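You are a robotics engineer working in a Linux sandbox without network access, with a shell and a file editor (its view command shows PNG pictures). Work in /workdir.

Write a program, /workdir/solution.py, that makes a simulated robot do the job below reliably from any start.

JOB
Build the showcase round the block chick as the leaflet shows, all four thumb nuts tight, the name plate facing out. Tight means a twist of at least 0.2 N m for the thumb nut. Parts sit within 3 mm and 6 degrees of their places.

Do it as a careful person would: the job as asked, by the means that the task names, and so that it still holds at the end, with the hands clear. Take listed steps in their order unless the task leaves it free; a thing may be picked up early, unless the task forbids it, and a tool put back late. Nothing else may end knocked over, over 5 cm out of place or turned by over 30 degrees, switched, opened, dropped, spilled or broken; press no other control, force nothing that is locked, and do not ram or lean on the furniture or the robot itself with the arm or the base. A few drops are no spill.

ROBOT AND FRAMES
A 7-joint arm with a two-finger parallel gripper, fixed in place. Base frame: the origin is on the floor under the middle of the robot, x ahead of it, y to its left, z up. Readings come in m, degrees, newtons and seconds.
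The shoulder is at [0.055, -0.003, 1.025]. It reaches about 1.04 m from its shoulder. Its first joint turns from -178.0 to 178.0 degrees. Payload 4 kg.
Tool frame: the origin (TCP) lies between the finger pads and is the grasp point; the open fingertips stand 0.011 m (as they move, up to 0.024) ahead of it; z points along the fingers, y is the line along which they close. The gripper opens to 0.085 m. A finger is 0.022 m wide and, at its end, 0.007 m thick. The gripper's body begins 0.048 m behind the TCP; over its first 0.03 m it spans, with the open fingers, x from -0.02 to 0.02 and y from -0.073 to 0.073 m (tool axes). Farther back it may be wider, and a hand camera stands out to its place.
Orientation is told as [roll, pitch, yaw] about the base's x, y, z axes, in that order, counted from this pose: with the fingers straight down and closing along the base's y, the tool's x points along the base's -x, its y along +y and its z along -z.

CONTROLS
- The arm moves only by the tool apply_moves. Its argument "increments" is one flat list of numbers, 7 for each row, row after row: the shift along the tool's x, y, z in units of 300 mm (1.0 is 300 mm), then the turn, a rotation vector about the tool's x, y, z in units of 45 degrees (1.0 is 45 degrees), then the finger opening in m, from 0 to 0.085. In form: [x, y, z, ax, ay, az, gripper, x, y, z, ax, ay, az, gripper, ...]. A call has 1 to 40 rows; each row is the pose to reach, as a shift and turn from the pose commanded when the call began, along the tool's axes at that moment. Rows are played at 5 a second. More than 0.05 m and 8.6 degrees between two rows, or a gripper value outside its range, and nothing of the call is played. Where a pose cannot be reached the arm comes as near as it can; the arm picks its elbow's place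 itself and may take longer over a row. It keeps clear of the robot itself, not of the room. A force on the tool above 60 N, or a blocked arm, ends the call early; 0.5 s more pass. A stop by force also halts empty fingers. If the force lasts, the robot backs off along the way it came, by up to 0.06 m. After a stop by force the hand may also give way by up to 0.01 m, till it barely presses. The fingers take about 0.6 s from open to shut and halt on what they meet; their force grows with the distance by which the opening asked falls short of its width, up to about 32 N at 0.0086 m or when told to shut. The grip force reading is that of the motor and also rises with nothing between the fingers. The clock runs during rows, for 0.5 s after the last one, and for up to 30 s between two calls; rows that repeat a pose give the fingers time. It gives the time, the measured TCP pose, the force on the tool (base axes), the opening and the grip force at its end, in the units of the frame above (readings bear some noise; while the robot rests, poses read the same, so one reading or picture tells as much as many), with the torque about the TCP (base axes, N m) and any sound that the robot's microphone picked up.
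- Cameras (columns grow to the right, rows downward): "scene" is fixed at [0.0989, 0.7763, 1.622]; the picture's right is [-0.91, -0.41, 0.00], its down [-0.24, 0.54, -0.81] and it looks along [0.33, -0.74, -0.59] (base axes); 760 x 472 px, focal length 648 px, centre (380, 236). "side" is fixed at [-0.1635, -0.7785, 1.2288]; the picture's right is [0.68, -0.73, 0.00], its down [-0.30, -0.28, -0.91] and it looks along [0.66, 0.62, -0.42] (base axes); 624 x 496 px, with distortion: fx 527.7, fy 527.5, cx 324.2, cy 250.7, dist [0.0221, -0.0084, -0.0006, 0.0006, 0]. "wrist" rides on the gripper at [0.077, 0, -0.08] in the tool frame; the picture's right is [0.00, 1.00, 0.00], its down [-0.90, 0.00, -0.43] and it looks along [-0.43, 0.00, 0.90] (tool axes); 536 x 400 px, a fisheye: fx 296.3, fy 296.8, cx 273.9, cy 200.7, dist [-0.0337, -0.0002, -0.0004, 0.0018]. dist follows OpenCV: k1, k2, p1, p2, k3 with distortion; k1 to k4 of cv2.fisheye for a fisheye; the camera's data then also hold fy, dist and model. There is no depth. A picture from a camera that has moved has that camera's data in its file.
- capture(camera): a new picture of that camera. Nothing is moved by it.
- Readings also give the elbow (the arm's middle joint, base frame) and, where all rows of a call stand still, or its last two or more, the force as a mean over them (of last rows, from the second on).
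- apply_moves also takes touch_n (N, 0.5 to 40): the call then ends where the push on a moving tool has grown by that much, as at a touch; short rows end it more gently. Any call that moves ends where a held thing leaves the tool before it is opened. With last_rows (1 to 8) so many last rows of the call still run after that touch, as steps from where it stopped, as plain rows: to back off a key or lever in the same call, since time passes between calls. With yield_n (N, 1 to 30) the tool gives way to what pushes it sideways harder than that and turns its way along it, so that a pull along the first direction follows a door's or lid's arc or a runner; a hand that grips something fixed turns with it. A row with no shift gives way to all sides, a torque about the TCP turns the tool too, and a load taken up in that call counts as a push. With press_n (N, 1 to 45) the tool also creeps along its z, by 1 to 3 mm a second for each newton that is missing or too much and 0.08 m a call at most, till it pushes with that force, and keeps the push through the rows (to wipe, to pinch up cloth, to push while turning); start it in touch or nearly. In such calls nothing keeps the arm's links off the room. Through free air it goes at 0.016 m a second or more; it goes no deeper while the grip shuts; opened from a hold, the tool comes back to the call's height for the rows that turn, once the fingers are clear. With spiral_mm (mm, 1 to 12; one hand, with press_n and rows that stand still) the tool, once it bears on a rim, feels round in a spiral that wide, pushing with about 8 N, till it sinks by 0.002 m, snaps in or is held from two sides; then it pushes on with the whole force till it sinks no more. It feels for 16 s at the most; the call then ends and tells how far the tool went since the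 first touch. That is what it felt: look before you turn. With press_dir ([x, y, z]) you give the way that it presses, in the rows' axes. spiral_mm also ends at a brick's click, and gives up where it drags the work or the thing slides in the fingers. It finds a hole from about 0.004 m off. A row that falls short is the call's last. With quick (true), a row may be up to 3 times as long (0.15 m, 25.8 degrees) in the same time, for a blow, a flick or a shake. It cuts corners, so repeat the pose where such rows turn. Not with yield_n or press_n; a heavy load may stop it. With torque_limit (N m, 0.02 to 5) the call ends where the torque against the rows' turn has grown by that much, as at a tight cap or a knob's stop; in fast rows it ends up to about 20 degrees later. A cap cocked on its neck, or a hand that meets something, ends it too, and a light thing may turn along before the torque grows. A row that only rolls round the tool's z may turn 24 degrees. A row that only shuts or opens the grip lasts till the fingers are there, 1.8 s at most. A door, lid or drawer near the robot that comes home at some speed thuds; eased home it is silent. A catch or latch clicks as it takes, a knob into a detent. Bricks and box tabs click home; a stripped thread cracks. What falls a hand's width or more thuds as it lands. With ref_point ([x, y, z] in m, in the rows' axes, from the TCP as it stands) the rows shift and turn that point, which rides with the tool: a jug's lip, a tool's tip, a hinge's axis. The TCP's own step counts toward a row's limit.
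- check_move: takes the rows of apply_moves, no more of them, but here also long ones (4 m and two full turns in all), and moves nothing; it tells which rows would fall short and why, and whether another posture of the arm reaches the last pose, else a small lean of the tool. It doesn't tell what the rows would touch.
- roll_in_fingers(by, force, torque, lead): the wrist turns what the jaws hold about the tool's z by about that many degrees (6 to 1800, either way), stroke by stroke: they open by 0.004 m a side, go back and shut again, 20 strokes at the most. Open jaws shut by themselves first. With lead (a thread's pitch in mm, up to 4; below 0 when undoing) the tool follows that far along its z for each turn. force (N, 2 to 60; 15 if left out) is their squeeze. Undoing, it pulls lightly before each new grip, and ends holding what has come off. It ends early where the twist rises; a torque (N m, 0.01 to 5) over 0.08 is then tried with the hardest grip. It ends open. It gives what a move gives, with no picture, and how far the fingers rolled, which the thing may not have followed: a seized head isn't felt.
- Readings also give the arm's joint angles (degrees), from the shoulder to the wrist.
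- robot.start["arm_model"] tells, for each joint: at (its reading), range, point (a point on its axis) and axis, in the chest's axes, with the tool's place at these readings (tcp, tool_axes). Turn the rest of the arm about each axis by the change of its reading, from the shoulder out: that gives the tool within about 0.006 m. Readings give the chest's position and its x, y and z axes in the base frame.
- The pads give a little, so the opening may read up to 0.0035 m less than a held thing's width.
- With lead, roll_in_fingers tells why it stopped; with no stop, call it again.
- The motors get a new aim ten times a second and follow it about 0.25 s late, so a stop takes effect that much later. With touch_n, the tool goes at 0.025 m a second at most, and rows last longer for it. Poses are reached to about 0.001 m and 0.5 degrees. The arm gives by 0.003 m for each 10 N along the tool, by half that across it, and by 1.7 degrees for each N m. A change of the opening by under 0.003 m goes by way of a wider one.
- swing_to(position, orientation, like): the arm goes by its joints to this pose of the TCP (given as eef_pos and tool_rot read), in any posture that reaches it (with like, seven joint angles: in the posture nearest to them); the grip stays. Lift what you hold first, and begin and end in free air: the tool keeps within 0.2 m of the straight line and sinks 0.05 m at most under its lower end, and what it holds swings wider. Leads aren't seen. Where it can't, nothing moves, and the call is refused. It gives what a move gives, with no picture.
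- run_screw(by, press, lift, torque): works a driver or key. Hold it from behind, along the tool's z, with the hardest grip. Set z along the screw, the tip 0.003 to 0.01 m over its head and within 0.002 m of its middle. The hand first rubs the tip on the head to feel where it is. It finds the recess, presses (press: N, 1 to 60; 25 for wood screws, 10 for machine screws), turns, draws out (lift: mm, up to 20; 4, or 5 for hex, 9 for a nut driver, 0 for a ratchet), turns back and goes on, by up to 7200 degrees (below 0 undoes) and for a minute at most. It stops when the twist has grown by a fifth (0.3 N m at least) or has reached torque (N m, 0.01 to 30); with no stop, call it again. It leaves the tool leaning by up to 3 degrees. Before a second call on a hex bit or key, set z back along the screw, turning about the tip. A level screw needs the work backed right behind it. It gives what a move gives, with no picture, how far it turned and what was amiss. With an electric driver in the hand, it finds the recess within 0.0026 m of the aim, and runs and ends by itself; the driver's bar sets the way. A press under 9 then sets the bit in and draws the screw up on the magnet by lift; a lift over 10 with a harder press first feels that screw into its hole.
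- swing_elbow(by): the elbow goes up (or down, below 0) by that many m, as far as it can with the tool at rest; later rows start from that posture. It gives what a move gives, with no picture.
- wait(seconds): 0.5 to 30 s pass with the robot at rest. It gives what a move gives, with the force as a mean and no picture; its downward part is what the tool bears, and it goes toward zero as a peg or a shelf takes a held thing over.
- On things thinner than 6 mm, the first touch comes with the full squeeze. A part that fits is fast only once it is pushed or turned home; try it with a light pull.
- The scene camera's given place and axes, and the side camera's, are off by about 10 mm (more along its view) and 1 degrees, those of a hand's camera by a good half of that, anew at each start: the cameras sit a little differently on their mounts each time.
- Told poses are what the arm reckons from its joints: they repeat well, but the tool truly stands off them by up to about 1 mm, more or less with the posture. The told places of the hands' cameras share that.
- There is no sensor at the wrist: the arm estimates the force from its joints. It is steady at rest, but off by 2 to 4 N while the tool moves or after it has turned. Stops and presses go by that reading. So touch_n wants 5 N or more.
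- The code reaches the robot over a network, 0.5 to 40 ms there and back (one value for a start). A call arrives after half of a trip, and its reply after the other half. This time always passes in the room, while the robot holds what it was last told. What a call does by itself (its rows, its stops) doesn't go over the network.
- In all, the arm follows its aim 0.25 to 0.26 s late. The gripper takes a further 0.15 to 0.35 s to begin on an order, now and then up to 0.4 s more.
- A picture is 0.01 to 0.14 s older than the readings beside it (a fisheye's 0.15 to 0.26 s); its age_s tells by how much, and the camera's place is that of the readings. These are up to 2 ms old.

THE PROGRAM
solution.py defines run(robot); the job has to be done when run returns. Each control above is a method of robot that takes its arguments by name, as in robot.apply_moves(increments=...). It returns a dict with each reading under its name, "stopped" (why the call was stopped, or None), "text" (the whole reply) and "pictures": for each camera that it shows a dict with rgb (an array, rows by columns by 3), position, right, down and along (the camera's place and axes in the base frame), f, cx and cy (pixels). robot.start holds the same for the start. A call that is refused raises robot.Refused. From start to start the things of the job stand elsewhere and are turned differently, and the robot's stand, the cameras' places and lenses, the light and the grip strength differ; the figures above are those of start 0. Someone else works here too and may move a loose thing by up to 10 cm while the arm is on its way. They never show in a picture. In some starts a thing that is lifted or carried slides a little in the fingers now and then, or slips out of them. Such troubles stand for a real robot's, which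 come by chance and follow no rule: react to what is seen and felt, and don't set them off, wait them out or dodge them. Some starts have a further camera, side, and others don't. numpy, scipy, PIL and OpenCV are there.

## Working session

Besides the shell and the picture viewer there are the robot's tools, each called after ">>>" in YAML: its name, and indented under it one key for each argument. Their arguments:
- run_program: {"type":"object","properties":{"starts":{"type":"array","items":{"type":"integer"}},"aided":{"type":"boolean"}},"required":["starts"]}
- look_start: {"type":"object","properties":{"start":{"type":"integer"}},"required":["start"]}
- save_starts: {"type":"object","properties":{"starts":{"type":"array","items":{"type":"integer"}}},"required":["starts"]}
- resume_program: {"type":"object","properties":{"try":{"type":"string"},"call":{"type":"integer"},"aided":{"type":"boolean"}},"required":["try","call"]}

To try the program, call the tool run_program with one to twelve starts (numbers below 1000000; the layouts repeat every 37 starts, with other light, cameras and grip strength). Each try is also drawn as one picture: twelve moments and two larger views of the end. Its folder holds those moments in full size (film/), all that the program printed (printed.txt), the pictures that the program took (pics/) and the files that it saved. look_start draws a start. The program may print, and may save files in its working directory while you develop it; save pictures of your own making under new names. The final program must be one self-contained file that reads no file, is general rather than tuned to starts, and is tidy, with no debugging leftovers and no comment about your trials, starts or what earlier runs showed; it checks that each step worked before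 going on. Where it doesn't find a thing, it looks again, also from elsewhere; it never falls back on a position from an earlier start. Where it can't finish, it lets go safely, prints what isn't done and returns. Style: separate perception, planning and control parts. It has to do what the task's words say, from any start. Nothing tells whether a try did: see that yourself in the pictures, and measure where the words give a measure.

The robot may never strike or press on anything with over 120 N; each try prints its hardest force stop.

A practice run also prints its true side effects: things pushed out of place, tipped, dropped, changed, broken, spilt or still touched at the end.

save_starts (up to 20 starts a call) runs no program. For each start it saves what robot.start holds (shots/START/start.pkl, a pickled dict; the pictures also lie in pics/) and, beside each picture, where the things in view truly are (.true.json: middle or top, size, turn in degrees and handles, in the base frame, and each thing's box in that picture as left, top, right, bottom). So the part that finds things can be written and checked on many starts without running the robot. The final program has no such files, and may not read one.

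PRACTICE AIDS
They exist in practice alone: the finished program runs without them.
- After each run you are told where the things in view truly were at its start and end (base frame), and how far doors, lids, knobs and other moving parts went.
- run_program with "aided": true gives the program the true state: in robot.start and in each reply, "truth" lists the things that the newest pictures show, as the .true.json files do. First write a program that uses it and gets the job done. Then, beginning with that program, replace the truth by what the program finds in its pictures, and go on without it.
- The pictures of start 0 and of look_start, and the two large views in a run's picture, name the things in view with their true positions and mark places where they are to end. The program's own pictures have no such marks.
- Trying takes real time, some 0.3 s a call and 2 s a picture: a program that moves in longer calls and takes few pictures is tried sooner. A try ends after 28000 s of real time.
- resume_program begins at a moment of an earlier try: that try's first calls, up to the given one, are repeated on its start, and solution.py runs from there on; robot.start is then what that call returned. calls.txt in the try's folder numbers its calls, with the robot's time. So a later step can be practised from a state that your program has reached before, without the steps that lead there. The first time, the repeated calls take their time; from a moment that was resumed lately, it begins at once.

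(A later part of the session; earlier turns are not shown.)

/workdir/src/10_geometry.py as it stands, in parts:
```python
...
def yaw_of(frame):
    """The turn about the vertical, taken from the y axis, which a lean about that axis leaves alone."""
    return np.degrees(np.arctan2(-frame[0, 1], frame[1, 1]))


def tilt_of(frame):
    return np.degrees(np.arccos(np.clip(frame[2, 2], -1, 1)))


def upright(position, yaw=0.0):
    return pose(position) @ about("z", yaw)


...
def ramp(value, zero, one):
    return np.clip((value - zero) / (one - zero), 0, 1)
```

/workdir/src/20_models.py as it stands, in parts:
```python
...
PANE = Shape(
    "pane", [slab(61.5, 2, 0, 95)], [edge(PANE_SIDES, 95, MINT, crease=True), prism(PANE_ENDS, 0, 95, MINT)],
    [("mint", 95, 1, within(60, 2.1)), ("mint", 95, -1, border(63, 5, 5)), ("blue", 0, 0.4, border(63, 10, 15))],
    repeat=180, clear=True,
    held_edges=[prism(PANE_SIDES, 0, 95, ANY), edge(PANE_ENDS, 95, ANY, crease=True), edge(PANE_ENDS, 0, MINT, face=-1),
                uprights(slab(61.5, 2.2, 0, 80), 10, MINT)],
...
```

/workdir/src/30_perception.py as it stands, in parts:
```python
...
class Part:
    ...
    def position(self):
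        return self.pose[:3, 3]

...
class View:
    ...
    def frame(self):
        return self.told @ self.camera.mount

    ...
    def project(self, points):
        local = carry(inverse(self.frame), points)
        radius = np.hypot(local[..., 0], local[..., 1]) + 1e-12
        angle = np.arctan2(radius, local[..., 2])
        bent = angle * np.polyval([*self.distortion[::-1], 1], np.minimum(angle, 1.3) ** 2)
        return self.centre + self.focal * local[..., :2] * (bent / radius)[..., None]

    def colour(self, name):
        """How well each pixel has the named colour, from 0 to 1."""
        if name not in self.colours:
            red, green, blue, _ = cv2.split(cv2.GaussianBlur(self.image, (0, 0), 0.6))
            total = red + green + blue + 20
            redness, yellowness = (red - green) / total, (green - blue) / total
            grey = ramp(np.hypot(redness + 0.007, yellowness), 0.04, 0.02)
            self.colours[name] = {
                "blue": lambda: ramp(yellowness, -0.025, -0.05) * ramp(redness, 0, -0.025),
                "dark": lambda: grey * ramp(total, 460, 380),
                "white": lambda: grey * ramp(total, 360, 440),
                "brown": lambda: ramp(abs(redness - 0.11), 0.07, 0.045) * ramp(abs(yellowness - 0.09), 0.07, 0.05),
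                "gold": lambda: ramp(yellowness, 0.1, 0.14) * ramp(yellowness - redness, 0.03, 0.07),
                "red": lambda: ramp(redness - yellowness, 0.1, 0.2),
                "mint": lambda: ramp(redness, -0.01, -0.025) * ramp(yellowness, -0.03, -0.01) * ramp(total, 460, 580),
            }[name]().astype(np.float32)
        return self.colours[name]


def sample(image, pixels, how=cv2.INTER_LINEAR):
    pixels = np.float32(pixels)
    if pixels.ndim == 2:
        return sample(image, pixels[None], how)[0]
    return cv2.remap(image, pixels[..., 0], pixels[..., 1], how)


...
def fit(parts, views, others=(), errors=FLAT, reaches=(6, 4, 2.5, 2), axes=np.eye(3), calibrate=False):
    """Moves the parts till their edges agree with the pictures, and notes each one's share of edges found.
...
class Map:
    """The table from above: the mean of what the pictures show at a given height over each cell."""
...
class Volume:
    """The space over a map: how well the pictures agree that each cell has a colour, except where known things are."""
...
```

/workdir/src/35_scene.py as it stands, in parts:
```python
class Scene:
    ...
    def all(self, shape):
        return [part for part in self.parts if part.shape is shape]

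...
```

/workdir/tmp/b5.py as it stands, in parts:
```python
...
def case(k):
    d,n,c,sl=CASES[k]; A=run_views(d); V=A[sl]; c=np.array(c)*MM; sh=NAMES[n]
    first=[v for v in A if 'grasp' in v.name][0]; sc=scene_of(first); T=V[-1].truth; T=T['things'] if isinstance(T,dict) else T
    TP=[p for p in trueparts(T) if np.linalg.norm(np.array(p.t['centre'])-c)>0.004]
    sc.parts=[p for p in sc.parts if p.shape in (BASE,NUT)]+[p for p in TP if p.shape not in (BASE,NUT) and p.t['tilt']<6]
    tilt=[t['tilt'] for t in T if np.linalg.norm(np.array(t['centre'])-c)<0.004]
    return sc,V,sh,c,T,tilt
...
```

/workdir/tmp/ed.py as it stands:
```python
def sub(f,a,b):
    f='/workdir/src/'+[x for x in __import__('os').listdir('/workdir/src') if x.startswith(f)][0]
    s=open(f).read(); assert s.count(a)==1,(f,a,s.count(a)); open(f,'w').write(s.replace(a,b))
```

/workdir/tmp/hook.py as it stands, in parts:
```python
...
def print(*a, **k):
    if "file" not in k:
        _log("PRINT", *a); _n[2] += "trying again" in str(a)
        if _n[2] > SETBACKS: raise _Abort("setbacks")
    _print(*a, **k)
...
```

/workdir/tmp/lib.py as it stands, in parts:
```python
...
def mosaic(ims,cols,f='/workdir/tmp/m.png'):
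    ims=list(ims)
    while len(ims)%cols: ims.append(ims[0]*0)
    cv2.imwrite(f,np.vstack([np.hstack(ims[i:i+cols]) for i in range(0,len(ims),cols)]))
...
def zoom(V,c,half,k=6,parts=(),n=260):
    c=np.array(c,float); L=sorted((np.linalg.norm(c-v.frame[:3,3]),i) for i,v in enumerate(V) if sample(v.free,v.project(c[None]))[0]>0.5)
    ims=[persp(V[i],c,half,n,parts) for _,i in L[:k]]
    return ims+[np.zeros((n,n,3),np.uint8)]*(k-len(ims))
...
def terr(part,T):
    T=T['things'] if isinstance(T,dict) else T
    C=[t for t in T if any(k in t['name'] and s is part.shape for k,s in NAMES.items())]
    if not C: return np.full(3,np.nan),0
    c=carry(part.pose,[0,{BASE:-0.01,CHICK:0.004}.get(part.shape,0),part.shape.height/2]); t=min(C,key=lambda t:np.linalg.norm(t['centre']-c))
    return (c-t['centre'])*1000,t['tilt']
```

```bash
cd /workdir && cat tmp/b5.py tmp/lib.py tmp/hook.py tmp/x_drop.py tmp/build.sh; ls runs
```

```text
exec(open('tmp/lib.py').read())
CASES=[('016_start0','pane',(415,90,798),slice(-10,None)),('016_start2','pane',(535,189,798),slice(-10,None)),('016_start5','pane',(301,512,778),slice(-10,None)),('015_start0','pane',(479,49,791),slice(65,78)),('015_start0','pane',(479,49,791),slice(65,68)),
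('016_start4','post',(409,433,799),slice(-10,None)),('016_start4','post',(395,371,760),slice(-10,None)),('016_start7','post',(470,439,777),slice(-10,None)),('016_start8','post',(315,297,763),slice(28,41)),('015_start20','post',(435,171,760),slice(43,56)),('015_start20','post',(435,171,760),slice(43,46)),('016_start1','post',(458,369,799),slice(-10,None)),
('016_start4','post',(366,361,803),slice(20,23)),
('016_start4','chick',(376,234,773),slice(-10,None)),('016_start7','plate',(679,307,757),slice(-10,None)),('016_start3','bearing',(375,252,764),slice(-10,None))]
def case(k):
    d,n,c,sl=CASES[k]; A=run_views(d); V=A[sl]; c=np.array(c)*MM; sh=NAMES[n]
    first=[v for v in A if 'grasp' in v.name][0]; sc=scene_of(first); T=V[-1].truth; T=T['things'] if isinstance(T,dict) else T
    TP=[p for p in trueparts(T) if np.linalg.norm(np.array(p.t['centre'])-c)>0.004]
    sc.parts=[p for p in sc.parts if p.shape in (BASE,NUT)]+[p for p in TP if p.shape not in (BASE,NUT) and p.t['tilt']<6]
    tilt=[t['tilt'] for t in T if np.linalg.norm(np.array(t['centre'])-c)<0.004]
    return sc,V,sh,c,T,tilt
if __name__=='__main__' and len(sys.argv)>1:
  ims=[]
  for k in map(int,sys.argv[1].split(',')):
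    sc,V,sh,c,T,tilt=case(k); t0=time.time()
    for p in sc.all(sh):
        if sh is PANE: p.fallen=True; fit([p],V,sc.things,(.002,.002,.0005,3,3,2),(6,4,2.5,2))
    vol=Volume(sc.chart(V,0.003),sh.pattern[0][0],sc.things); t1=time.time()
    M=vol.matches(sh,8,np.random.default_rng(0)); t2=time.time()
    print(k,CASES[k][:3],tilt,len(V),f'{t1-t0:.1f} {t2-t1:.1f}')
    R=[]
    for m in M:
        p=Part(sh,m,fallen=True); e0,_=terr(p,T); fit([p],V,sc.things,LOOSE,(8,5,3,2,2)); e,tt=terr(p,T); R.append(p)
        print('    ',np.round(e0),'->',np.round(e,1),f'tilt {min(tilt_of(p.pose),180-tilt_of(p.pose)):.0f}/{tt} q{p.quality:.2f}/{p.edges_seen}')
    ims+=zoom(V,c,{PANE:0.11,POST:0.08}.get(sh,0.055),4,[max(R,key=lambda p:p.quality)],n=300)
  mosaic(ims,4,sys.argv[2] if len(sys.argv)>2 else '/workdir/tmp/m.png')
import glob,json,pickle,time,sys
exec(''.join(open(f).read() for f in sorted(glob.glob('/workdir/src/*.py'))))
np.set_printoptions(precision=2,suppress=True,linewidth=170)
def truth(s): return json.load(open(glob.glob(f'/workdir/shots/{s%37}/pics/*scene*.true.json')[0]))['things']
def start(s): return pickle.load(open(f'/workdir/shots/{s%37}/start.pkl','rb'))
def load(pat,cam):
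    V=[]
    for f in sorted(glob.glob(pat)):
        r=pickle.load(open(f,'rb')); p=r['pictures']['wrist']; a=r.get('arm') or p.get('arm') or {'opening':0.085}
        v=View(p,cam,a['opening']); v.arm=a; v.truth=r.get('truth'); v.name=f.split('/')[-1][:-4]; V.append(v)
    return V
def draw(v,parts,others=(),sc=2,half=None):
    im=cv2.resize(np.clip(v.image[...,:3]*(0.6+0.4*v.free[...,None]),0,255).astype(np.uint8)[:,:,::-1],None,fx=sc,fy=sc,interpolation=cv2.INTER_CUBIC); A=[]
    for part in parts:
        P,_,o=measure_edges(v,part,[*parts,*others],2)
        if not len(P): continue
        uv=(v.project(P)+0.5)*sc-0.5; A.append(uv)
        for p,e in zip(uv,o): cv2.circle(im,(int(p[0]*16),int(p[1]*16)),14,(0,255,0) if abs(e)<1 else (255,0,255),-1,cv2.LINE_AA,4)
    if half:
        c=np.vstack(A).mean(0) if A else np.array([half,half]); im=cv2.getRectSubPix(im,(2*half,2*half),(float(c[0]),float(c[1])))
    return im
def mosaic(ims,cols,f='/workdir/tmp/m.png'):
    ims=list(ims)
    while len(ims)%cols: ims.append(ims[0]*0)
    cv2.imwrite(f,np.vstack([np.hstack(ims[i:i+cols]) for i in range(0,len(ims),cols)]))
def mountstr(c): return str(np.r_[c.mount[:3,3]*1000,Rotation.from_matrix(c.mount[:3,:3]).as_rotvec(degrees=True)])
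def persp(v,c,half,n=260,parts=()):
    pos=v.frame[:3,3]; d=c-pos; D=np.linalg.norm(d); d/=D; r=np.cross(d,[0,0,1.]); r/=np.linalg.norm(r); dn=np.cross(d,r)
    g=np.linspace(-half,half,n); X,Y=np.meshgrid(g,g); P=c+X[...,None]*r+Y[...,None]*dn
    im=np.clip(sample(v.image,v.project(P),cv2.INTER_CUBIC)[...,:3],0,255).astype(np.uint8)[:,:,::-1].copy()
    for part in parts:
        Q,_,o=measure_edges(v,part,parts,2); Q=Q-pos; Q=Q*(D/(Q@d))[:,None]
        for x,y,e in zip(Q@r,Q@dn,o): cv2.circle(im,(int((x/half+1)/2*(n-1)*16),int((y/half+1)/2*(n-1)*16)),16,(0,255,0) if abs(e)<1 else (255,0,255),-1,cv2.LINE_AA,4)
    cv2.putText(im,'az%d el%d d%d'%(np.degrees(np.arctan2(-d[1],-d[0])),np.degrees(np.arcsin(-d[2])),D*1000),(4,14),0,0.5,(255,0,255),1); return im
def zoom(V,c,half,k=6,parts=(),n=260):
    c=np.array(c,float); L=sorted((np.linalg.norm(c-v.frame[:3,3]),i) for i,v in enumerate(V) if sample(v.free,v.project(c[None]))[0]>0.5)
    ims=[persp(V[i],c,half,n,parts) for _,i in L[:k]]
    return ims+[np.zeros((n,n,3),np.uint8)]*(k-len(ims))
NAMES=dict(base=BASE,lid=LID,turntable=TURNTABLE,post=POST,pane=PANE,bearing=BEARING,plate=PLATE,nut=NUT,chick=CHICK)
def trueparts(T):
    out=[]
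    for t in T:
        for n,sh in NAMES.items():
            if n in t['name']: p=Part(sh,upright([*t['centre'][:2],t['centre'][2]-sh.height/2],t['yaw'])@pose([0,{'base':0.01,'chick':-0.004}.get(n,0),0])); p.t=t; out.append(p)
    return out
def calibrated(s,pat=None):
    cam=Camera(); V=load(pat or f'/workdir/runs/008_start{s}/v*.pkl',cam); cam.balance(V); parts=trueparts(truth(s))
    big=[p for p in parts if p.shape in(BASE,LID,TURNTABLE)]; fit(big,V,reaches=(12,9,6,4,3,2,2),calibrate=True,errors=(1e-3,1e-3,1e-5,1e-3,1e-3,1))
    return cam,V,parts

def tune(make,par,cases,rounds=3,errors=FLAT):
    """cases: (part, views, others); Gauss-Newton on the dimensions by finite differences of a robust score"""
    def score(par):
        sh=make(**par); t=[]
        for p,V,O in cases:
            q=Part(sh,p.pose.copy()); fit([q],V,O,errors=errors,reaches=(2.5,2.5))
            t+=[np.exp(-0.5*(np.nan_to_num(measure_edges(v,q,O,2.5)[2],nan=9)/0.6)**2) for v in V]
        return np.concatenate(t).mean()
    best=score(par); print('start',round(best,3))
    for d in (2,1,0.5,0.25)[-rounds:]:
        for k in par:
            for sg in (1,-1):
                while True:
                    t=dict(par); t[k]+=sg*d; s=score(t)
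                    if s>best+1e-4: best,par=s,t
                    else: break
    print(round(best,3),par); return par
def near(V,p,k=8):
    return sorted([v for v in V if sample(v.free,v.project(p.position[None]))[0]>0.5],key=lambda v:np.linalg.norm(v.frame[:3,3]-p.position))[:k]
def run_views(d,pat='v*'):
    cam=Camera(); V=[]
    for f in sorted(glob.glob(f'/workdir/runs/{d}/{pat}.pkl')):
        r=pickle.load(open(f,'rb')); st=r['state']; v=View(r['pictures']['wrist'],cam,r['arm']['opening']); v.state=st; v.truth=r['truth']; v.name=f.split('/')[-1][:-4]; V.append(v)
    last=pickle.load(open(sorted(glob.glob(f'/workdir/runs/{d}/v*.pkl'))[-1],'rb'))['state']; cam.mount=last['mount']; cam.gains=last['gains']
    for v in V: v.develop()
    return V
def scene_of(v):
    st=v.state; sc=Scene(st['tray']); sc.camera=v.camera; sc.calibrated=True
    for n,p,pl,h in sorted(st['parts'],key=lambda r:r[2]):
        if pl: sc.base.riders.append((NAMES[n],inverse(sc.base.pose)@p)) if sc.all(BASE) else 0
        else: sc.parts.append(Part(NAMES[n],p,held=h))
    sc.holders=[Part(HOLDERS[NAMES[n]],p) for n,p in st['holders']]; return sc
def terr(part,T):
    T=T['things'] if isinstance(T,dict) else T
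    C=[t for t in T if any(k in t['name'] and s is part.shape for k,s in NAMES.items())]
    if not C: return np.full(3,np.nan),0
    c=carry(part.pose,[0,{BASE:-0.01,CHICK:0.004}.get(part.shape,0),part.shape.height/2]); t=min(C,key=lambda t:np.linalg.norm(t['centre']-c))
    return (c-t['centre'])*1000,t['tilt']


# ---- DEV HOOK
import pickle, time, traceback
np.set_printoptions(precision=1, suppress=True, linewidth=200)
_L = open("log.txt", "w"); _B = {}; _n = [0, 0, 0]
_KEY = {"base": BASE, "lid": LID, "turntable": TURNTABLE, "post": POST, "pane": PANE, "bearing": BEARING, "plate": PLATE, "nut": NUT, "chick": CHICK}
class _Abort(BaseException): pass
def _log(*a):
    b = _B.get("b"); t = b.arm.reply.get("time_s", 0) if b else 0
    print(f"{t:6.1f} c{_n[1]}", *a, file=_L, flush=True)
def _p(m): return "None" if m is None else f"{m[:3,3]*1000} y{yaw_of(m):.1f} t{tilt_of(m):.1f}"
def _true(part):
    T = _B.get("truth") or []
    T = T["things"] if isinstance(T, dict) else T
    C = [t for t in T if any(k in t["name"] and s is part.shape for k, s in _KEY.items())]
    if not C: return ""
    c = carry(part.pose, [0, {BASE: -0.01, CHICK: 0.004}.get(part.shape, 0), part.shape.height / 2])
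    t = min(C, key=lambda t: np.linalg.norm(t["centre"] - c)); r = part.shape.repeat
    if part.shape is NUT and np.linalg.norm(t["centre"] - c) > 0.03: return ""
    return f"ERR{(c - t['centre'])*1000}" + (f" dy{(yaw_of(part.pose) - t['yaw'] + r/2) % r - r/2:.1f}" if r else "") + (f" TILT{t['tilt']}" if t["tilt"] else "")
class _Robot:
    def __init__(s, r): s.r = r; s.start = r.start; s.Refused = r.Refused
    def __getattr__(s, k):
        def f(**kw):
            _n[1] += 1
            try: r = getattr(s.r, k)(**kw)
            except s.Refused as e: _log("REFUSED", k, e); raise
            if r.get("truth"): _B["truth"] = r["truth"]
            if k != "capture":
                txt = r["text"]; snd = [l for l in txt.split("\n") if "sound" in l.lower() or "heard" in l.lower()]
                if r["stopped"] or snd or k != "apply_moves" or VERBOSE:
                    _log("   >", k[:5], len(kw.get("increments", [])) // 7, {a[:5]: b for a, b in kw.items() if a in ("by", "touch_n")}, np.array(r["eef_pos"]) * 1000, np.array(r["tool_rot"]), "F", np.array(r["contact_force"]), "Tz", r["wrist_torque"][2], f"o{r['opening']*1000:.1f} g{r['grasp_force']}", "J7", round(r["joint angles"][6]), (r["stopped"] or "").replace("stopped in ", "").replace("the force on the tool changed by as much as was asked", "touch")[:60], snd or "", r.get("fingers rolled", ""))
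                if r.get("time_s", 0) > LIMIT: raise _Abort("time")
            return r
        return f
def _state(b):
    names = {s: k for k, s in _KEY.items()}
    return dict(parts=[(names[m.shape], m.pose, m is not p, m.held) for p in b.scene.parts for m in p.members], tray=b.scene.tray.pose, mount=b.scene.camera.mount, gains=b.scene.camera.gains,
                holders=[([k for k, s in _KEY.items() if HOLDERS.get(s) is p.shape][0], p.pose) for p in b.scene.holders], in_hand=b.arm.in_hand, tool=b.arm.tool, call=_n[1], filled=len(b.done))
def _wrap(cls, name, before=None, after=None):
    old = getattr(cls, name)
    def new(self, *a, **k):
        ctx = before(self, *a, **k) if before else None
        r = old(self, *a, **k)
        if after: after(self, r, ctx, *a, **k)
        return r
    setattr(cls, name, new)
def _look(b, v, ctx):
    import inspect
    who = [f.function for f in inspect.stack(0)[2:5] if f.function not in ("new", "<listcomp>", "<lambda>", "<genexpr>")][0]
    _n[0] += 1
    pic = dict(rgb=v.rgb, position=v.told[:3, 3], right=v.told[:3, 0], down=v.told[:3, 1], along=v.told[:3, 2], f=v.focal[0], fy=v.focal[1], cx=v.centre[0], cy=v.centre[1], dist=v.distortion)
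    pickle.dump(dict(pictures=dict(wrist=pic), arm=dict(opening=v.opening), truth=_B.get("truth"), state=_state(b)), open(f"v{_n[0]:03d}_{who}.pkl", "wb"))
_wrap(Builder, "look", after=_look)
_fit = fit; _last = []
def fit(parts, *a, **k):
    _fit(parts, *a, **k); _last.append(parts[0]); del _last[:-90]
def _q(m): return next((f"q{p.quality:.2f}/{p.edges_seen}" for p in _last if p.pose is m), f"best q{max(p.quality for p in _last):.2f}")
def _pre(self, part, *a): _last.clear(); return getattr(part, "pose", None)
_wrap(Scene, "confirm", _pre, lambda s, r, c, p, v: _log(f"  v{_n[0]} confirm", p.shape.name, r, _q(_last[-1].pose), "d", (_last[-1].position - c[:3, 3]) * 1000, _true(p)))
_wrap(Scene, "sight", _pre, lambda s, r, c, sh, local, v: _log(f"  v{_n[0]} sight", sh.name, _q(r), "NONE" if r is None else (r[:3, 3] - (s.base.pose @ local)[:3, 3]) * 1000, "" if r is None else _true(Part(sh, r))))
_sih = see_in_hand
def see_in_hand(part, view, tool, *a):
    _last.clear(); r = _sih(part, view, tool, *a)
    _log(f"  v{_n[0]} hand", part.shape.name, _q(r), f"n{len(_last)}", "NONE" if r is None else f"tool d{(r[:3, 3] - part.position) @ tool[:3, :3] * 1000} r{turn_between(inverse(tool) @ part.pose, inverse(tool) @ r)} " + _true(part.at(r)))
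    return r
def _survey(b, r, ctx):
    _log("mount", b.scene.camera.mount[:3, 3] * 1000, turn_between(np.eye(4), b.scene.camera.mount), "tray", _p(b.scene.tray.pose))
    _B["truth"] = b.robot.start.get("truth")
    for p in b.scene.parts: _log("  survey", p.shape.name, _p(p.pose), f"q{p.quality:.2f}", _true(p))
_wrap(Builder, "survey", after=_survey)
_wrap(Builder, "search", lambda b, p, *a: _log("SEARCH", p.shape.name, _p(p.pose)), lambda b, r, c, p, *a: _log("FOUND", p.shape.name, _p(p.pose), _true(p)))
_wrap(Builder, "grasp", lambda b, p, g, o: g is None or _log("GRASP", p.shape.name, f"lean {tilt_of(g @ DOWN):.0f} at", g[:3, 3] * 1000, f"open {o*1000:.0f}"), lambda b, r, c, p, *a: _log("   held", f"{b.arm.opening*1000:.1f} g{b.arm.reply['grasp_force']}"))
_wrap(Builder, "sink", after=lambda b, r, c, p, level, *a: _log(f"   sink to {level*1000:.1f}: {r*1000:.1f}"))
_wrap(Builder, "lower", after=lambda b, r, c, p, *a: _log("   lower", r, p.shape.name))
_wrap(Builder, "relocate", lambda b, p: _log("RELOCATE", p.shape.name))
_wrap(Builder, "set_down", lambda b: _log("SET DOWN"))
_wrap(Builder, "mount", lambda b, p, s: _log("MOUNT", p.shape.name, f"cpu {time.process_time():.0f} real {time.time() - _B['t0']:.0f}"))
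_wrap(Arm, "swing", lambda a, room, goal: _log("SWING", _p(goal), _p(a.tool)))
_wrap(Builder, "__init__", after=lambda b, *a: _B.update(b=b))
for _name in ("turn_nut", "screw"):
    _wrap(Builder, _name, lambda b, *a: (globals().update(VERBOSE=True), _log("SCREW", _p(b.arm.tool), _p(a[0].pose) if isinstance(a[0], Part) else _p(a[1])))[0], lambda *a: globals().update(VERBOSE=False))
_print = print
def print(*a, **k):
    if "file" not in k:
        _log("PRINT", *a); _n[2] += "trying again" in str(a)
        if _n[2] > SETBACKS: raise _Abort("setbacks")
    _print(*a, **k)
_run = run
def run(robot):
    _B["t0"] = time.time()
    try: _run(_Robot(robot))
    except _Abort as e: _log("ABORT", e); _print("ABORT", e)
    except Exception: _log(traceback.format_exc()); raise
    _log("END real", round(time.time() - _B["t0"]))
VERBOSE, LIMIT, SETBACKS = False, 1400, 8


# ---- experiment: drop things on purpose and record how they lie
import random
SETBACKS = 99
_send = Arm.send
def _dsend(self, rows, aim, **o):
    k = _B.get("drop")
    if k is not None and self.part and len(rows) > 8 and not o:
        _B["drop"] = None; k = min(k, len(rows) - 2)
        _log("DROP", self.part.shape.name, "row", k)
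        wide = min(WIDEST, self.held_width + 6 * MM)
        _send(self, [(s, t, wide if i >= k else g) for i, (s, t, g) in enumerate(rows[:k + 7])], None)
        self.set_grip(0.0)
        raise Setback("not dropped")
    return _send(self, rows, aim, **o)
Arm.send = _dsend
def _dbuild(self):
    self.survey(); sc = self.scene
    rnd = random.Random(int(abs(sc.base.position[0] * 1e6)))
    seats = dict(LEAFLET)
    def nearest(shape): return min(sc.all(shape), key=lambda p: np.linalg.norm(p.position - SHOULDER))
    def drop(part, seat, k):
        _B["drop"] = k
        try: self.mount(part, seat)
        except Setback as e: _log("setback", e)
        _B["drop"] = None
        if self.arm.part: self.set_down()
        T = _B["truth"]; T = T["things"] if isinstance(T, dict) else T
        mid = (self.taken_from[:3, 3] * 0.7 + part.position * 0.3); mid[2] = sc.tray.position[2]
        list(self.views_round(mid, 0.27))
        _log("TRUTH", [(t["name"], t["centre"], t["yaw"], t["tilt"]) for t in (_B["truth"]["things"] if isinstance(_B["truth"], dict) else _B["truth"]) if part.shape.name in t["name"]])
        sc.parts.remove(part)
    if rnd.random() < 2 and MODE(self) == "panes":
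        for seat in seats[POST]:
            part = nearest(POST); self.persist(part, lambda: self.mount(part, seat))
        while sc.all(PANE):
            part = nearest(PANE)
            drop(part, rnd.choice(seats[PANE]), rnd.choice([2, 3, 4, 5, 6, 8]))
    else:
        for shape in (CHICK, POST, POST, POST, PLATE, NUT, NUT, BEARING):
            drop(nearest(shape), rnd.choice(seats[shape]), rnd.choice([2, 3, 4, 5, 6, 8]))
    self.tour()
Builder.build = _dbuild
def MODE(b): return "panes" if b.scene.tray.position[1] * b.scene.tray.position[0] != 0 and int(round(b.robot.start["joint angles"][1] * 10)) % 2 == 0 else "small"
#!/bin/bash
cd /workdir
if [ "$1" = final ]; then cat src/*.py > solution.py; else cat src/*.py tmp/hook.py "$@" > solution.py; fi
python3 -c "import ast;ast.parse(open('solution.py').read())" && wc -l solution.py
003_start0
004_start36
005_start36
006_start36
007_start36
008_start13
008_start14
008_start15
008_start2
008_start29
008_start30
008_start35
008_start8
009_start0
010_start1
010_start13
010_start29
010_start8
011_start20
011_start33
011_start5
011_start8
012_start20
012_start5
013_start13
013_start2
013_start36
013_start8
014_start0
014_start13
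014_start2
014_start36
015_start0
015_start13
015_start20
015_start8
016_start0
016_start1
016_start2
016_start3
016_start4
016_start5
016_start7
016_start8
```

```bash
cd /workdir && cat > tmp/b6.py <<'EOF'
import sys; a=sys.argv[1:]; sys.argv=sys.argv[:1]
exec(open('tmp/b5.py').read())
ims=[]
for k in (0,1,2,3):
    sc,V,sh,c,T,tilt=case(k)
    print([(t['name'],np.round(np.array(t['centre'])*1000),t['yaw'],t['tilt']) for t in T if 'pane' in t['name']])
    ims+=zoom(V,c,0.11,5,[],n=300)
mosaic(ims,5)
EOF
OMP_NUM_THREADS=1 python3 tmp/b6.py
```

```text
[('clear pane', array([382.,  91., 797.]), -90.0, 4), ('clear pane', array([415.,  90., 798.]), -90.0, 42), ('clear pane', array([505.,  90., 797.]), -90.0, 0), ('clear pane', array([565.,  89., 797.]), -90.0, 0)]
[('clear pane', array([385., 190., 797.]), -90.0, 0), ('clear pane', array([445., 191., 797.]), -90.0, 0), ('clear pane', array([502., 190., 797.]), -90.0, 4), ('clear pane', array([535., 189., 798.]), -90.0, 42)]
[('clear pane', array([172., 510., 797.]), -45.0, 4), ('clear pane', array([194., 534., 798.]), -45.0, 42), ('clear pane', array([301., 512., 778.]), -19.0, 55), ('clear pane', array([302., 641., 797.]), -45.0, 3)]
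[('clear pane', array([ 552., -170.,  819.]), -83.0, 0), ('clear pane', array([479.,  49., 791.]), -93.0, 31), ('clear pane', array([508.,  90., 797.]), -90.0, 4), ('clear pane', array([565.,  90., 797.]), -90.0, 0)]
```

View /workdir/tmp/m.png

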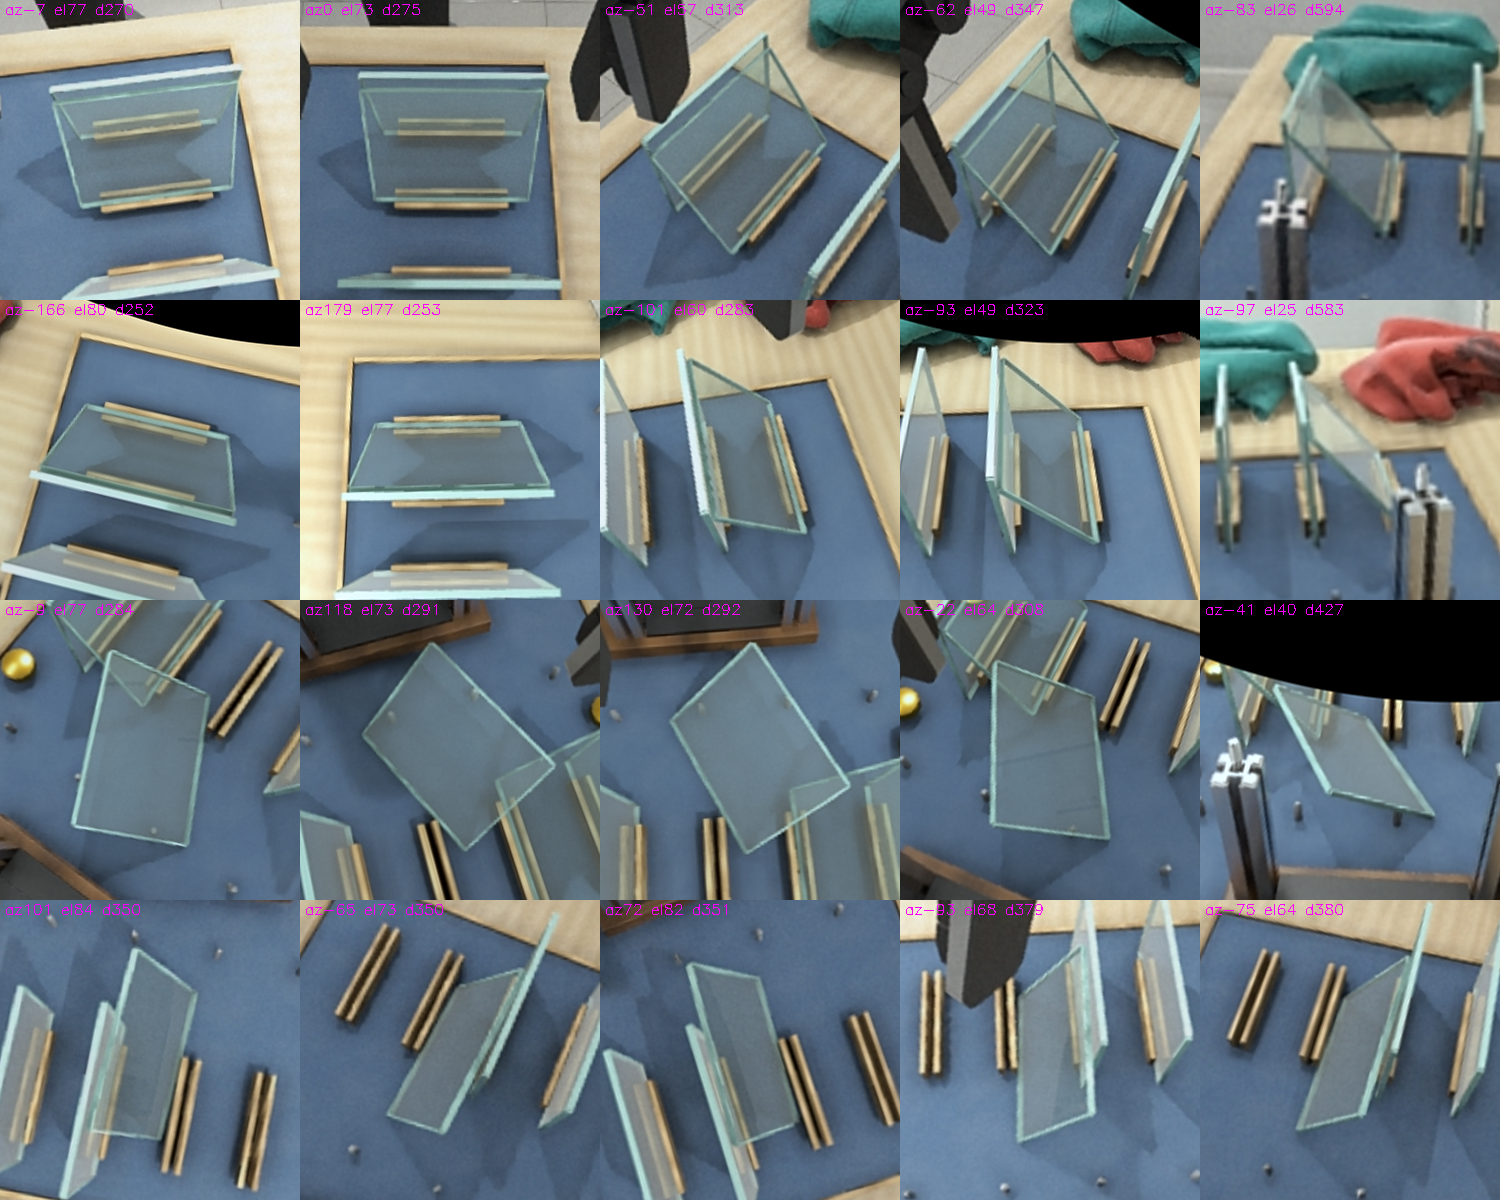

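```bash
cd /workdir && cat > tmp/b6.py <<'EOF'
import sys; a=sys.argv[1:]; sys.argv=sys.argv[:1]
exec(open('tmp/b5.py').read())
def green(v):
    red, green, blue, _ = cv2.split(cv2.GaussianBlur(v.image, (0, 0), 0.6))
    total = red + green + blue + 20
    redness, yellowness = (red - green) / total, (green - blue) / total
    return ramp(redness,-0.015,-0.04)*ramp(redness,-0.2,-0.14)*ramp(yellowness,-0.03,-0.005)
ims=[]
for k in (0,2,3):
    sc,V,sh,c,T,tilt=case(k)
    L=sorted((np.linalg.norm(c-v.frame[:3,3]),i) for i,v in enumerate(V) if sample(v.free,v.project(c[None]))[0]>0.5)
    v=V[L[0][1]]
    g=np.float32(green(v)); th=cv2.morphologyEx(g,cv2.MORPH_TOPHAT,np.ones((11,11)))
    ims+=[np.clip(v.image[...,2::-1],0,255).astype(np.uint8)]+[np.uint8(np.dstack([x]*3)*255) for x in (g,th)]
mosaic(ims,3)
EOF
OMP_NUM_THREADS=1 python3 tmp/b6.py
```

```text
(no output)
```

View /workdir/tmp/m.png

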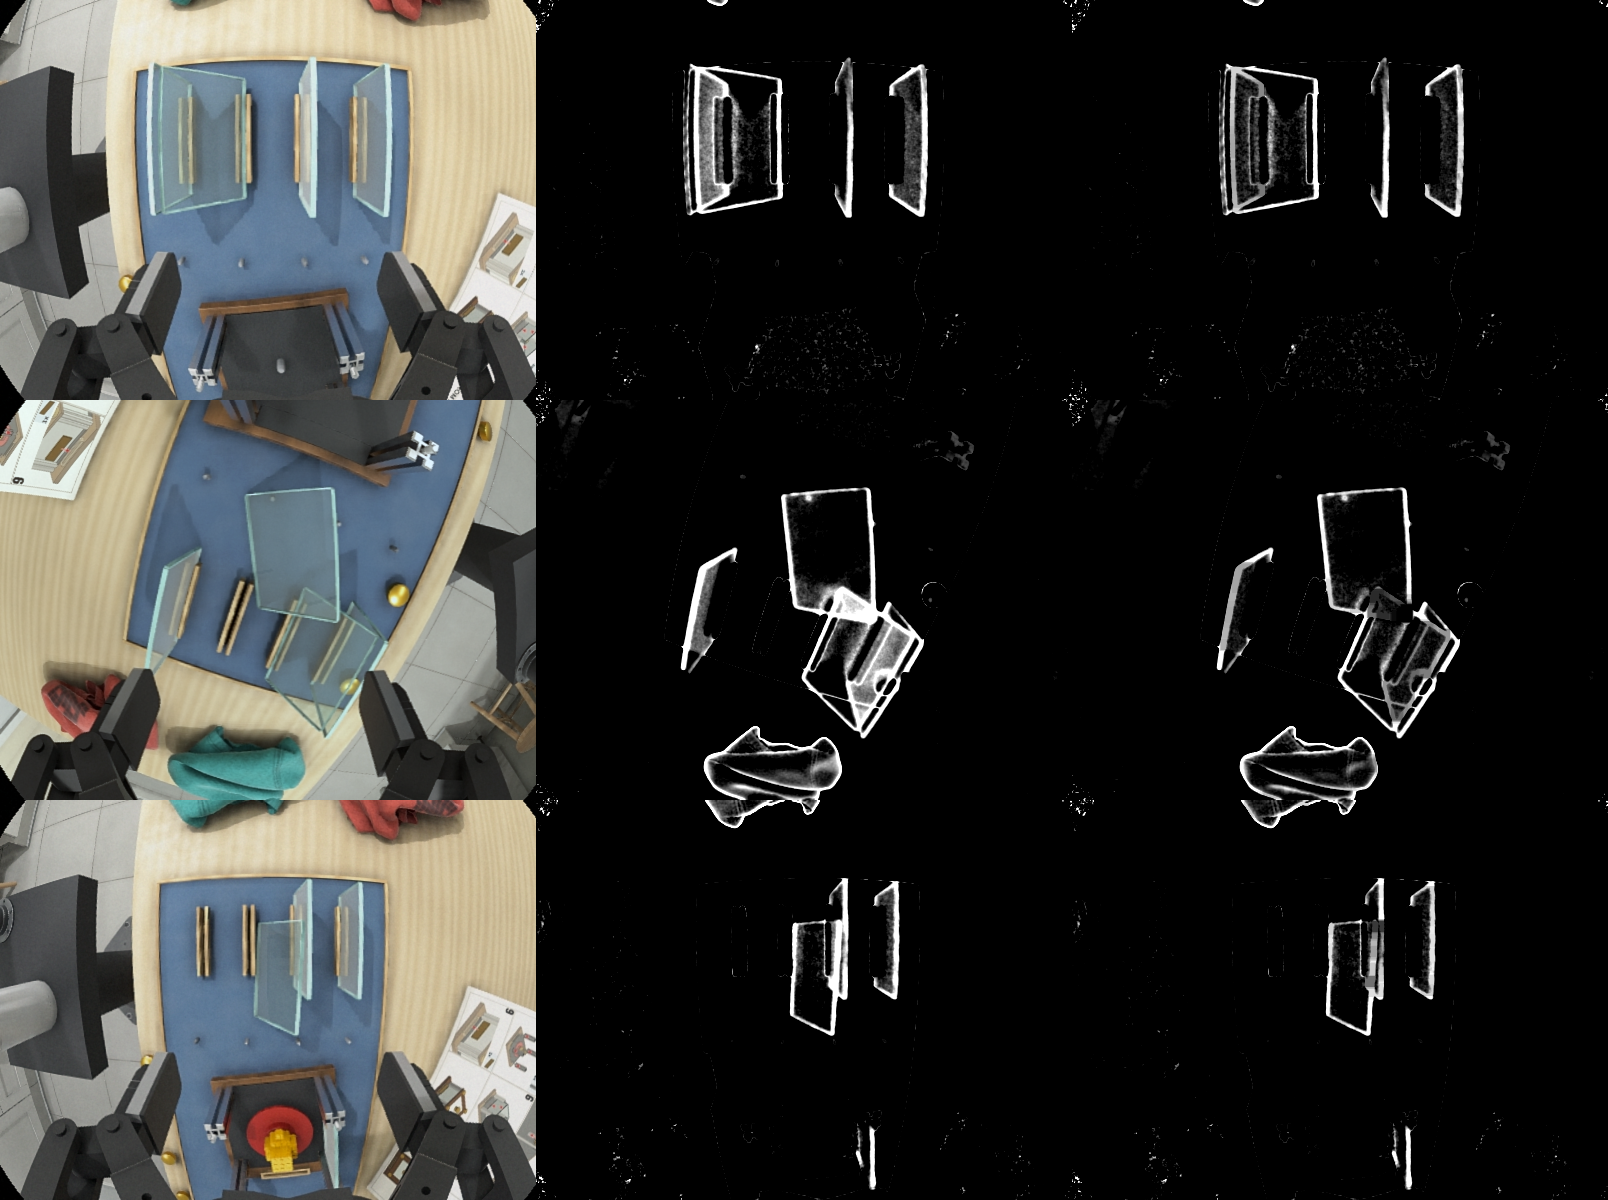

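```bash
cd /workdir && cat > tmp/e1.py <<'EOF'
exec(open('tmp/ed.py').read())
sub('30','''                "mint": lambda: ramp(redness, -0.01, -0.025) * ramp(yellowness, -0.03, -0.01) * ramp(total, 460, 580),
''','''                "mint": lambda: ramp(redness, -0.01, -0.025) * ramp(yellowness, -0.03, -0.01) * ramp(total, 460, 580),
                "green": lambda: ramp(abs(redness + 0.095), 0.078, 0.05) * ramp(yellowness, -0.03, -0.005) * ramp(total, 250, 330),
''')
EOF
python3 tmp/e1.py; sed -i "s/sh.pattern\[0\]\[0\],sc.things/{PANE:'green'}.get(sh,sh.pattern[0][0]),sc.things/" tmp/b5.py; OMP_NUM_THREADS=1 python3 tmp/b5.py 0,1,2,3,4
```

```text
0 ('016_start0', 'pane', (415, 90, 798)) [42] 10 3.7 2.1
     [  9. 286.  15.] -> [  9.  300.2   5.9] tilt 61/42 q0.13/122
     [ 21. 260.  11.] -> [ 29.7 273.2   3.9] tilt 50/42 q0.16/136
     [-2. 18. -1.] -> [-3.7 12.3 -7.8] tilt 9/4 q0.40/277
     [-43. 267.  66.] -> [-38.  316.9  36.3] tilt 84/0 q0.28/82
     [27. 13. 20.] -> [26.9 10.8 19. ] tilt 43/0 q0.50/274
     [ 7. 30.  8.] -> [ 4.8 21.6  2.9] tilt 7/0 q0.46/245
     [  8. 265.  57.] -> [  9.9 259.3  54.8] tilt 41/4 q0.16/95
     [-43. 283.   3.] -> [-36.1 286.5   2.4] tilt 14/0 q0.10/129
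1 ('016_start2', 'pane', (535, 189, 798)) [42] 10 3.6 1.9
     [-1. -6. 13.] -> [-0.9 -0.4  2.7] tilt 4/4 q0.64/264
     [ 19. 171.  28.] -> [ 22.6 155.8  33.6] tilt 24/0 q0.19/162
     [ -2. 242.  -5.] -> [ -0.7 242.5  -0.8] tilt 16/0 q0.18/119
     [ 12. 246.  50.] -> [ 16.2 251.5  50.2] tilt 37/0 q0.20/66
     [ -3. 161.  33.] -> [  2.  147.7  36.8] tilt 39/0 q0.16/138
     [-10. -10.  14.] -> [-10.1 -23.9  -0.3] tilt 9/4 q0.40/261
     [ 13. 267.  -6.] -> [ 13.  267.8  -6.7] tilt 62/0 q0.22/138
     [ -6. -14.  14.] -> [-3.7  7.7  3.6] tilt 1/4 q0.58/250
2 ('016_start5', 'pane', (301, 512, 778)) [55] 10 3.6 2.0
     [4. 0. 6.] -> [ 0.3 -0.   2.7] tilt 55/55 q0.95/350
     [-12. -23.  19.] -> [-14.2 -23.7  15.8] tilt 39/3 q0.50/281
     [11.  4. 13.] -> [3.4 1.  3.4] tilt 47/42 q0.59/291
     [0. 5. 5.] -> [3.3 1.  3.2] tilt 47/42 q0.58/291
     [ 20. -15.   6.] -> [ 24.9 -14.8  13. ] tilt 43/42 q0.41/285
     [-185.  190.   50.] -> [-207.5  221.    20.5] tilt 87/42 q0.30/103
     [-19. -29.  27.] -> [-19.8 -26.1  25.2] tilt 46/3 q0.39/275
     [-180.  165.   32.] -> [-174.4  158.2   33.6] tilt 21/42 q0.22/125
3 ('015_start0', 'pane', (479, 49, 791)) [31] 13 4.5 1.8
     [  2. -22.   7.] -> [ 0.7 -9.5  7. ] tilt 18/4 q0.51/375
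     [ 51. -17.   6.] -> [ 52.2 -11.7   4.2] tilt 37/31 q0.38/473
     [-7.  6.  7.] -> [-0.1  4.9  2.6] tilt 0/0 q0.96/365
     [ 28. -27.   2.] -> [ 27.3 -16.4  -6.3] tilt 6/31 q0.44/432
     [ 19. -23.  12.] -> [ 22.2 -17.2   6.2] tilt 9/31 q0.38/410
     [27.  3. 12.] -> [ -0.1 -16.8   2.8] tilt 12/4 q0.47/390
     [-29.  -3.  17.] -> [-31.8  -0.8  15.9] tilt 44/0 q0.40/460
     [ -6. -18.  15.] -> [ -3.5 -18.3  15.3] tilt 18/4 q0.47/383
4 ('015_start0', 'pane', (479, 49, 791)) [31] 3 1.2 1.8
     [-130.  258.    6.] -> [-127.2  251.2    5.2] tilt 18/4 q0.25/61
     [ 20. 157.  40.] -> [-26.7 161.   31.4] tilt 42/0 q0.31/102
     [-114.  159.   35.] -> [-118.6  162.2   35.6] tilt 40/4 q0.15/54
     [-121.  189.   32.] -> [-123.1  205.7   25.6] tilt 59/4 q0.19/54
     [-63. 215.  24.] -> [-61.8 221.4  25.5] tilt 13/4 q0.46/56
     [-116.  293.   31.] -> [-107.2  292.9   23.9] tilt 67/4 q0.22/59
     [-74. 262.  13.] -> [-70.5 276.3  18.5] tilt 40/4 q0.73/56
     [-121.  166.   21.] -> [-121.8  166.5   22.1] tilt 34/4 q0.19/32
```

```bash
cd /workdir && cat > tmp/b6.py <<'EOF'
import sys; a=sys.argv[1:]; sys.argv=sys.argv[:1]
exec(open('tmp/b5.py').read())
ims=[]
for k in (0,1,3,7,9):
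    sc,V,sh,c,T,tilt=case(k)
    for p in sc.all(sh):
        if sh is PANE: p.fallen=True; fit([p],V,sc.things,(.002,.002,.0005,3,3,2),(6,4,2.5,2)); print(np.round(terr(p,T)[0],1),round(tilt_of(p.pose)),terr(p,T)[1],round(p.quality,2))
    ch=Map(V,upright([*c[:2],sc.tray.position[2]],yaw_of(sc.tray.pose)),(0.15,0.15),0.003)
    vol=Volume(ch,'green' if sh is PANE else 'white',sc.things)
    row=[vol.values.max(2),vol.values.max(0)[:,::-1].T,vol.values.max(1)[:,::-1].T]
    im=np.vstack([r[:,:100] for r in row])
    ims.append(cv2.resize(np.uint8(np.dstack([im]*3)*255),None,fx=3,fy=3,interpolation=cv2.INTER_NEAREST))
mosaic(ims,5)
EOF
OMP_NUM_THREADS=1 python3 tmp/b6.py
```

```text
[-0.   5.2  0.5] 6 4 0.66
[-1.9  0.8 -0.2] 3 0 0.74
[-0.2  1.   0.2] 1 0 0.8
[-2.1  1.2  0.4] 0 0 0.72
[-0.5 -0.2 -0.5] 3 0 0.64
[-0.9  1.  -0.1] 4 4 0.62
[ 1.1 -0.2  0.1] 0 0 1.0
[ 1.4  2.6 -0.1] 4 4 0.65
[-0.3  2.2 -0. ] 5 0 0.73
```

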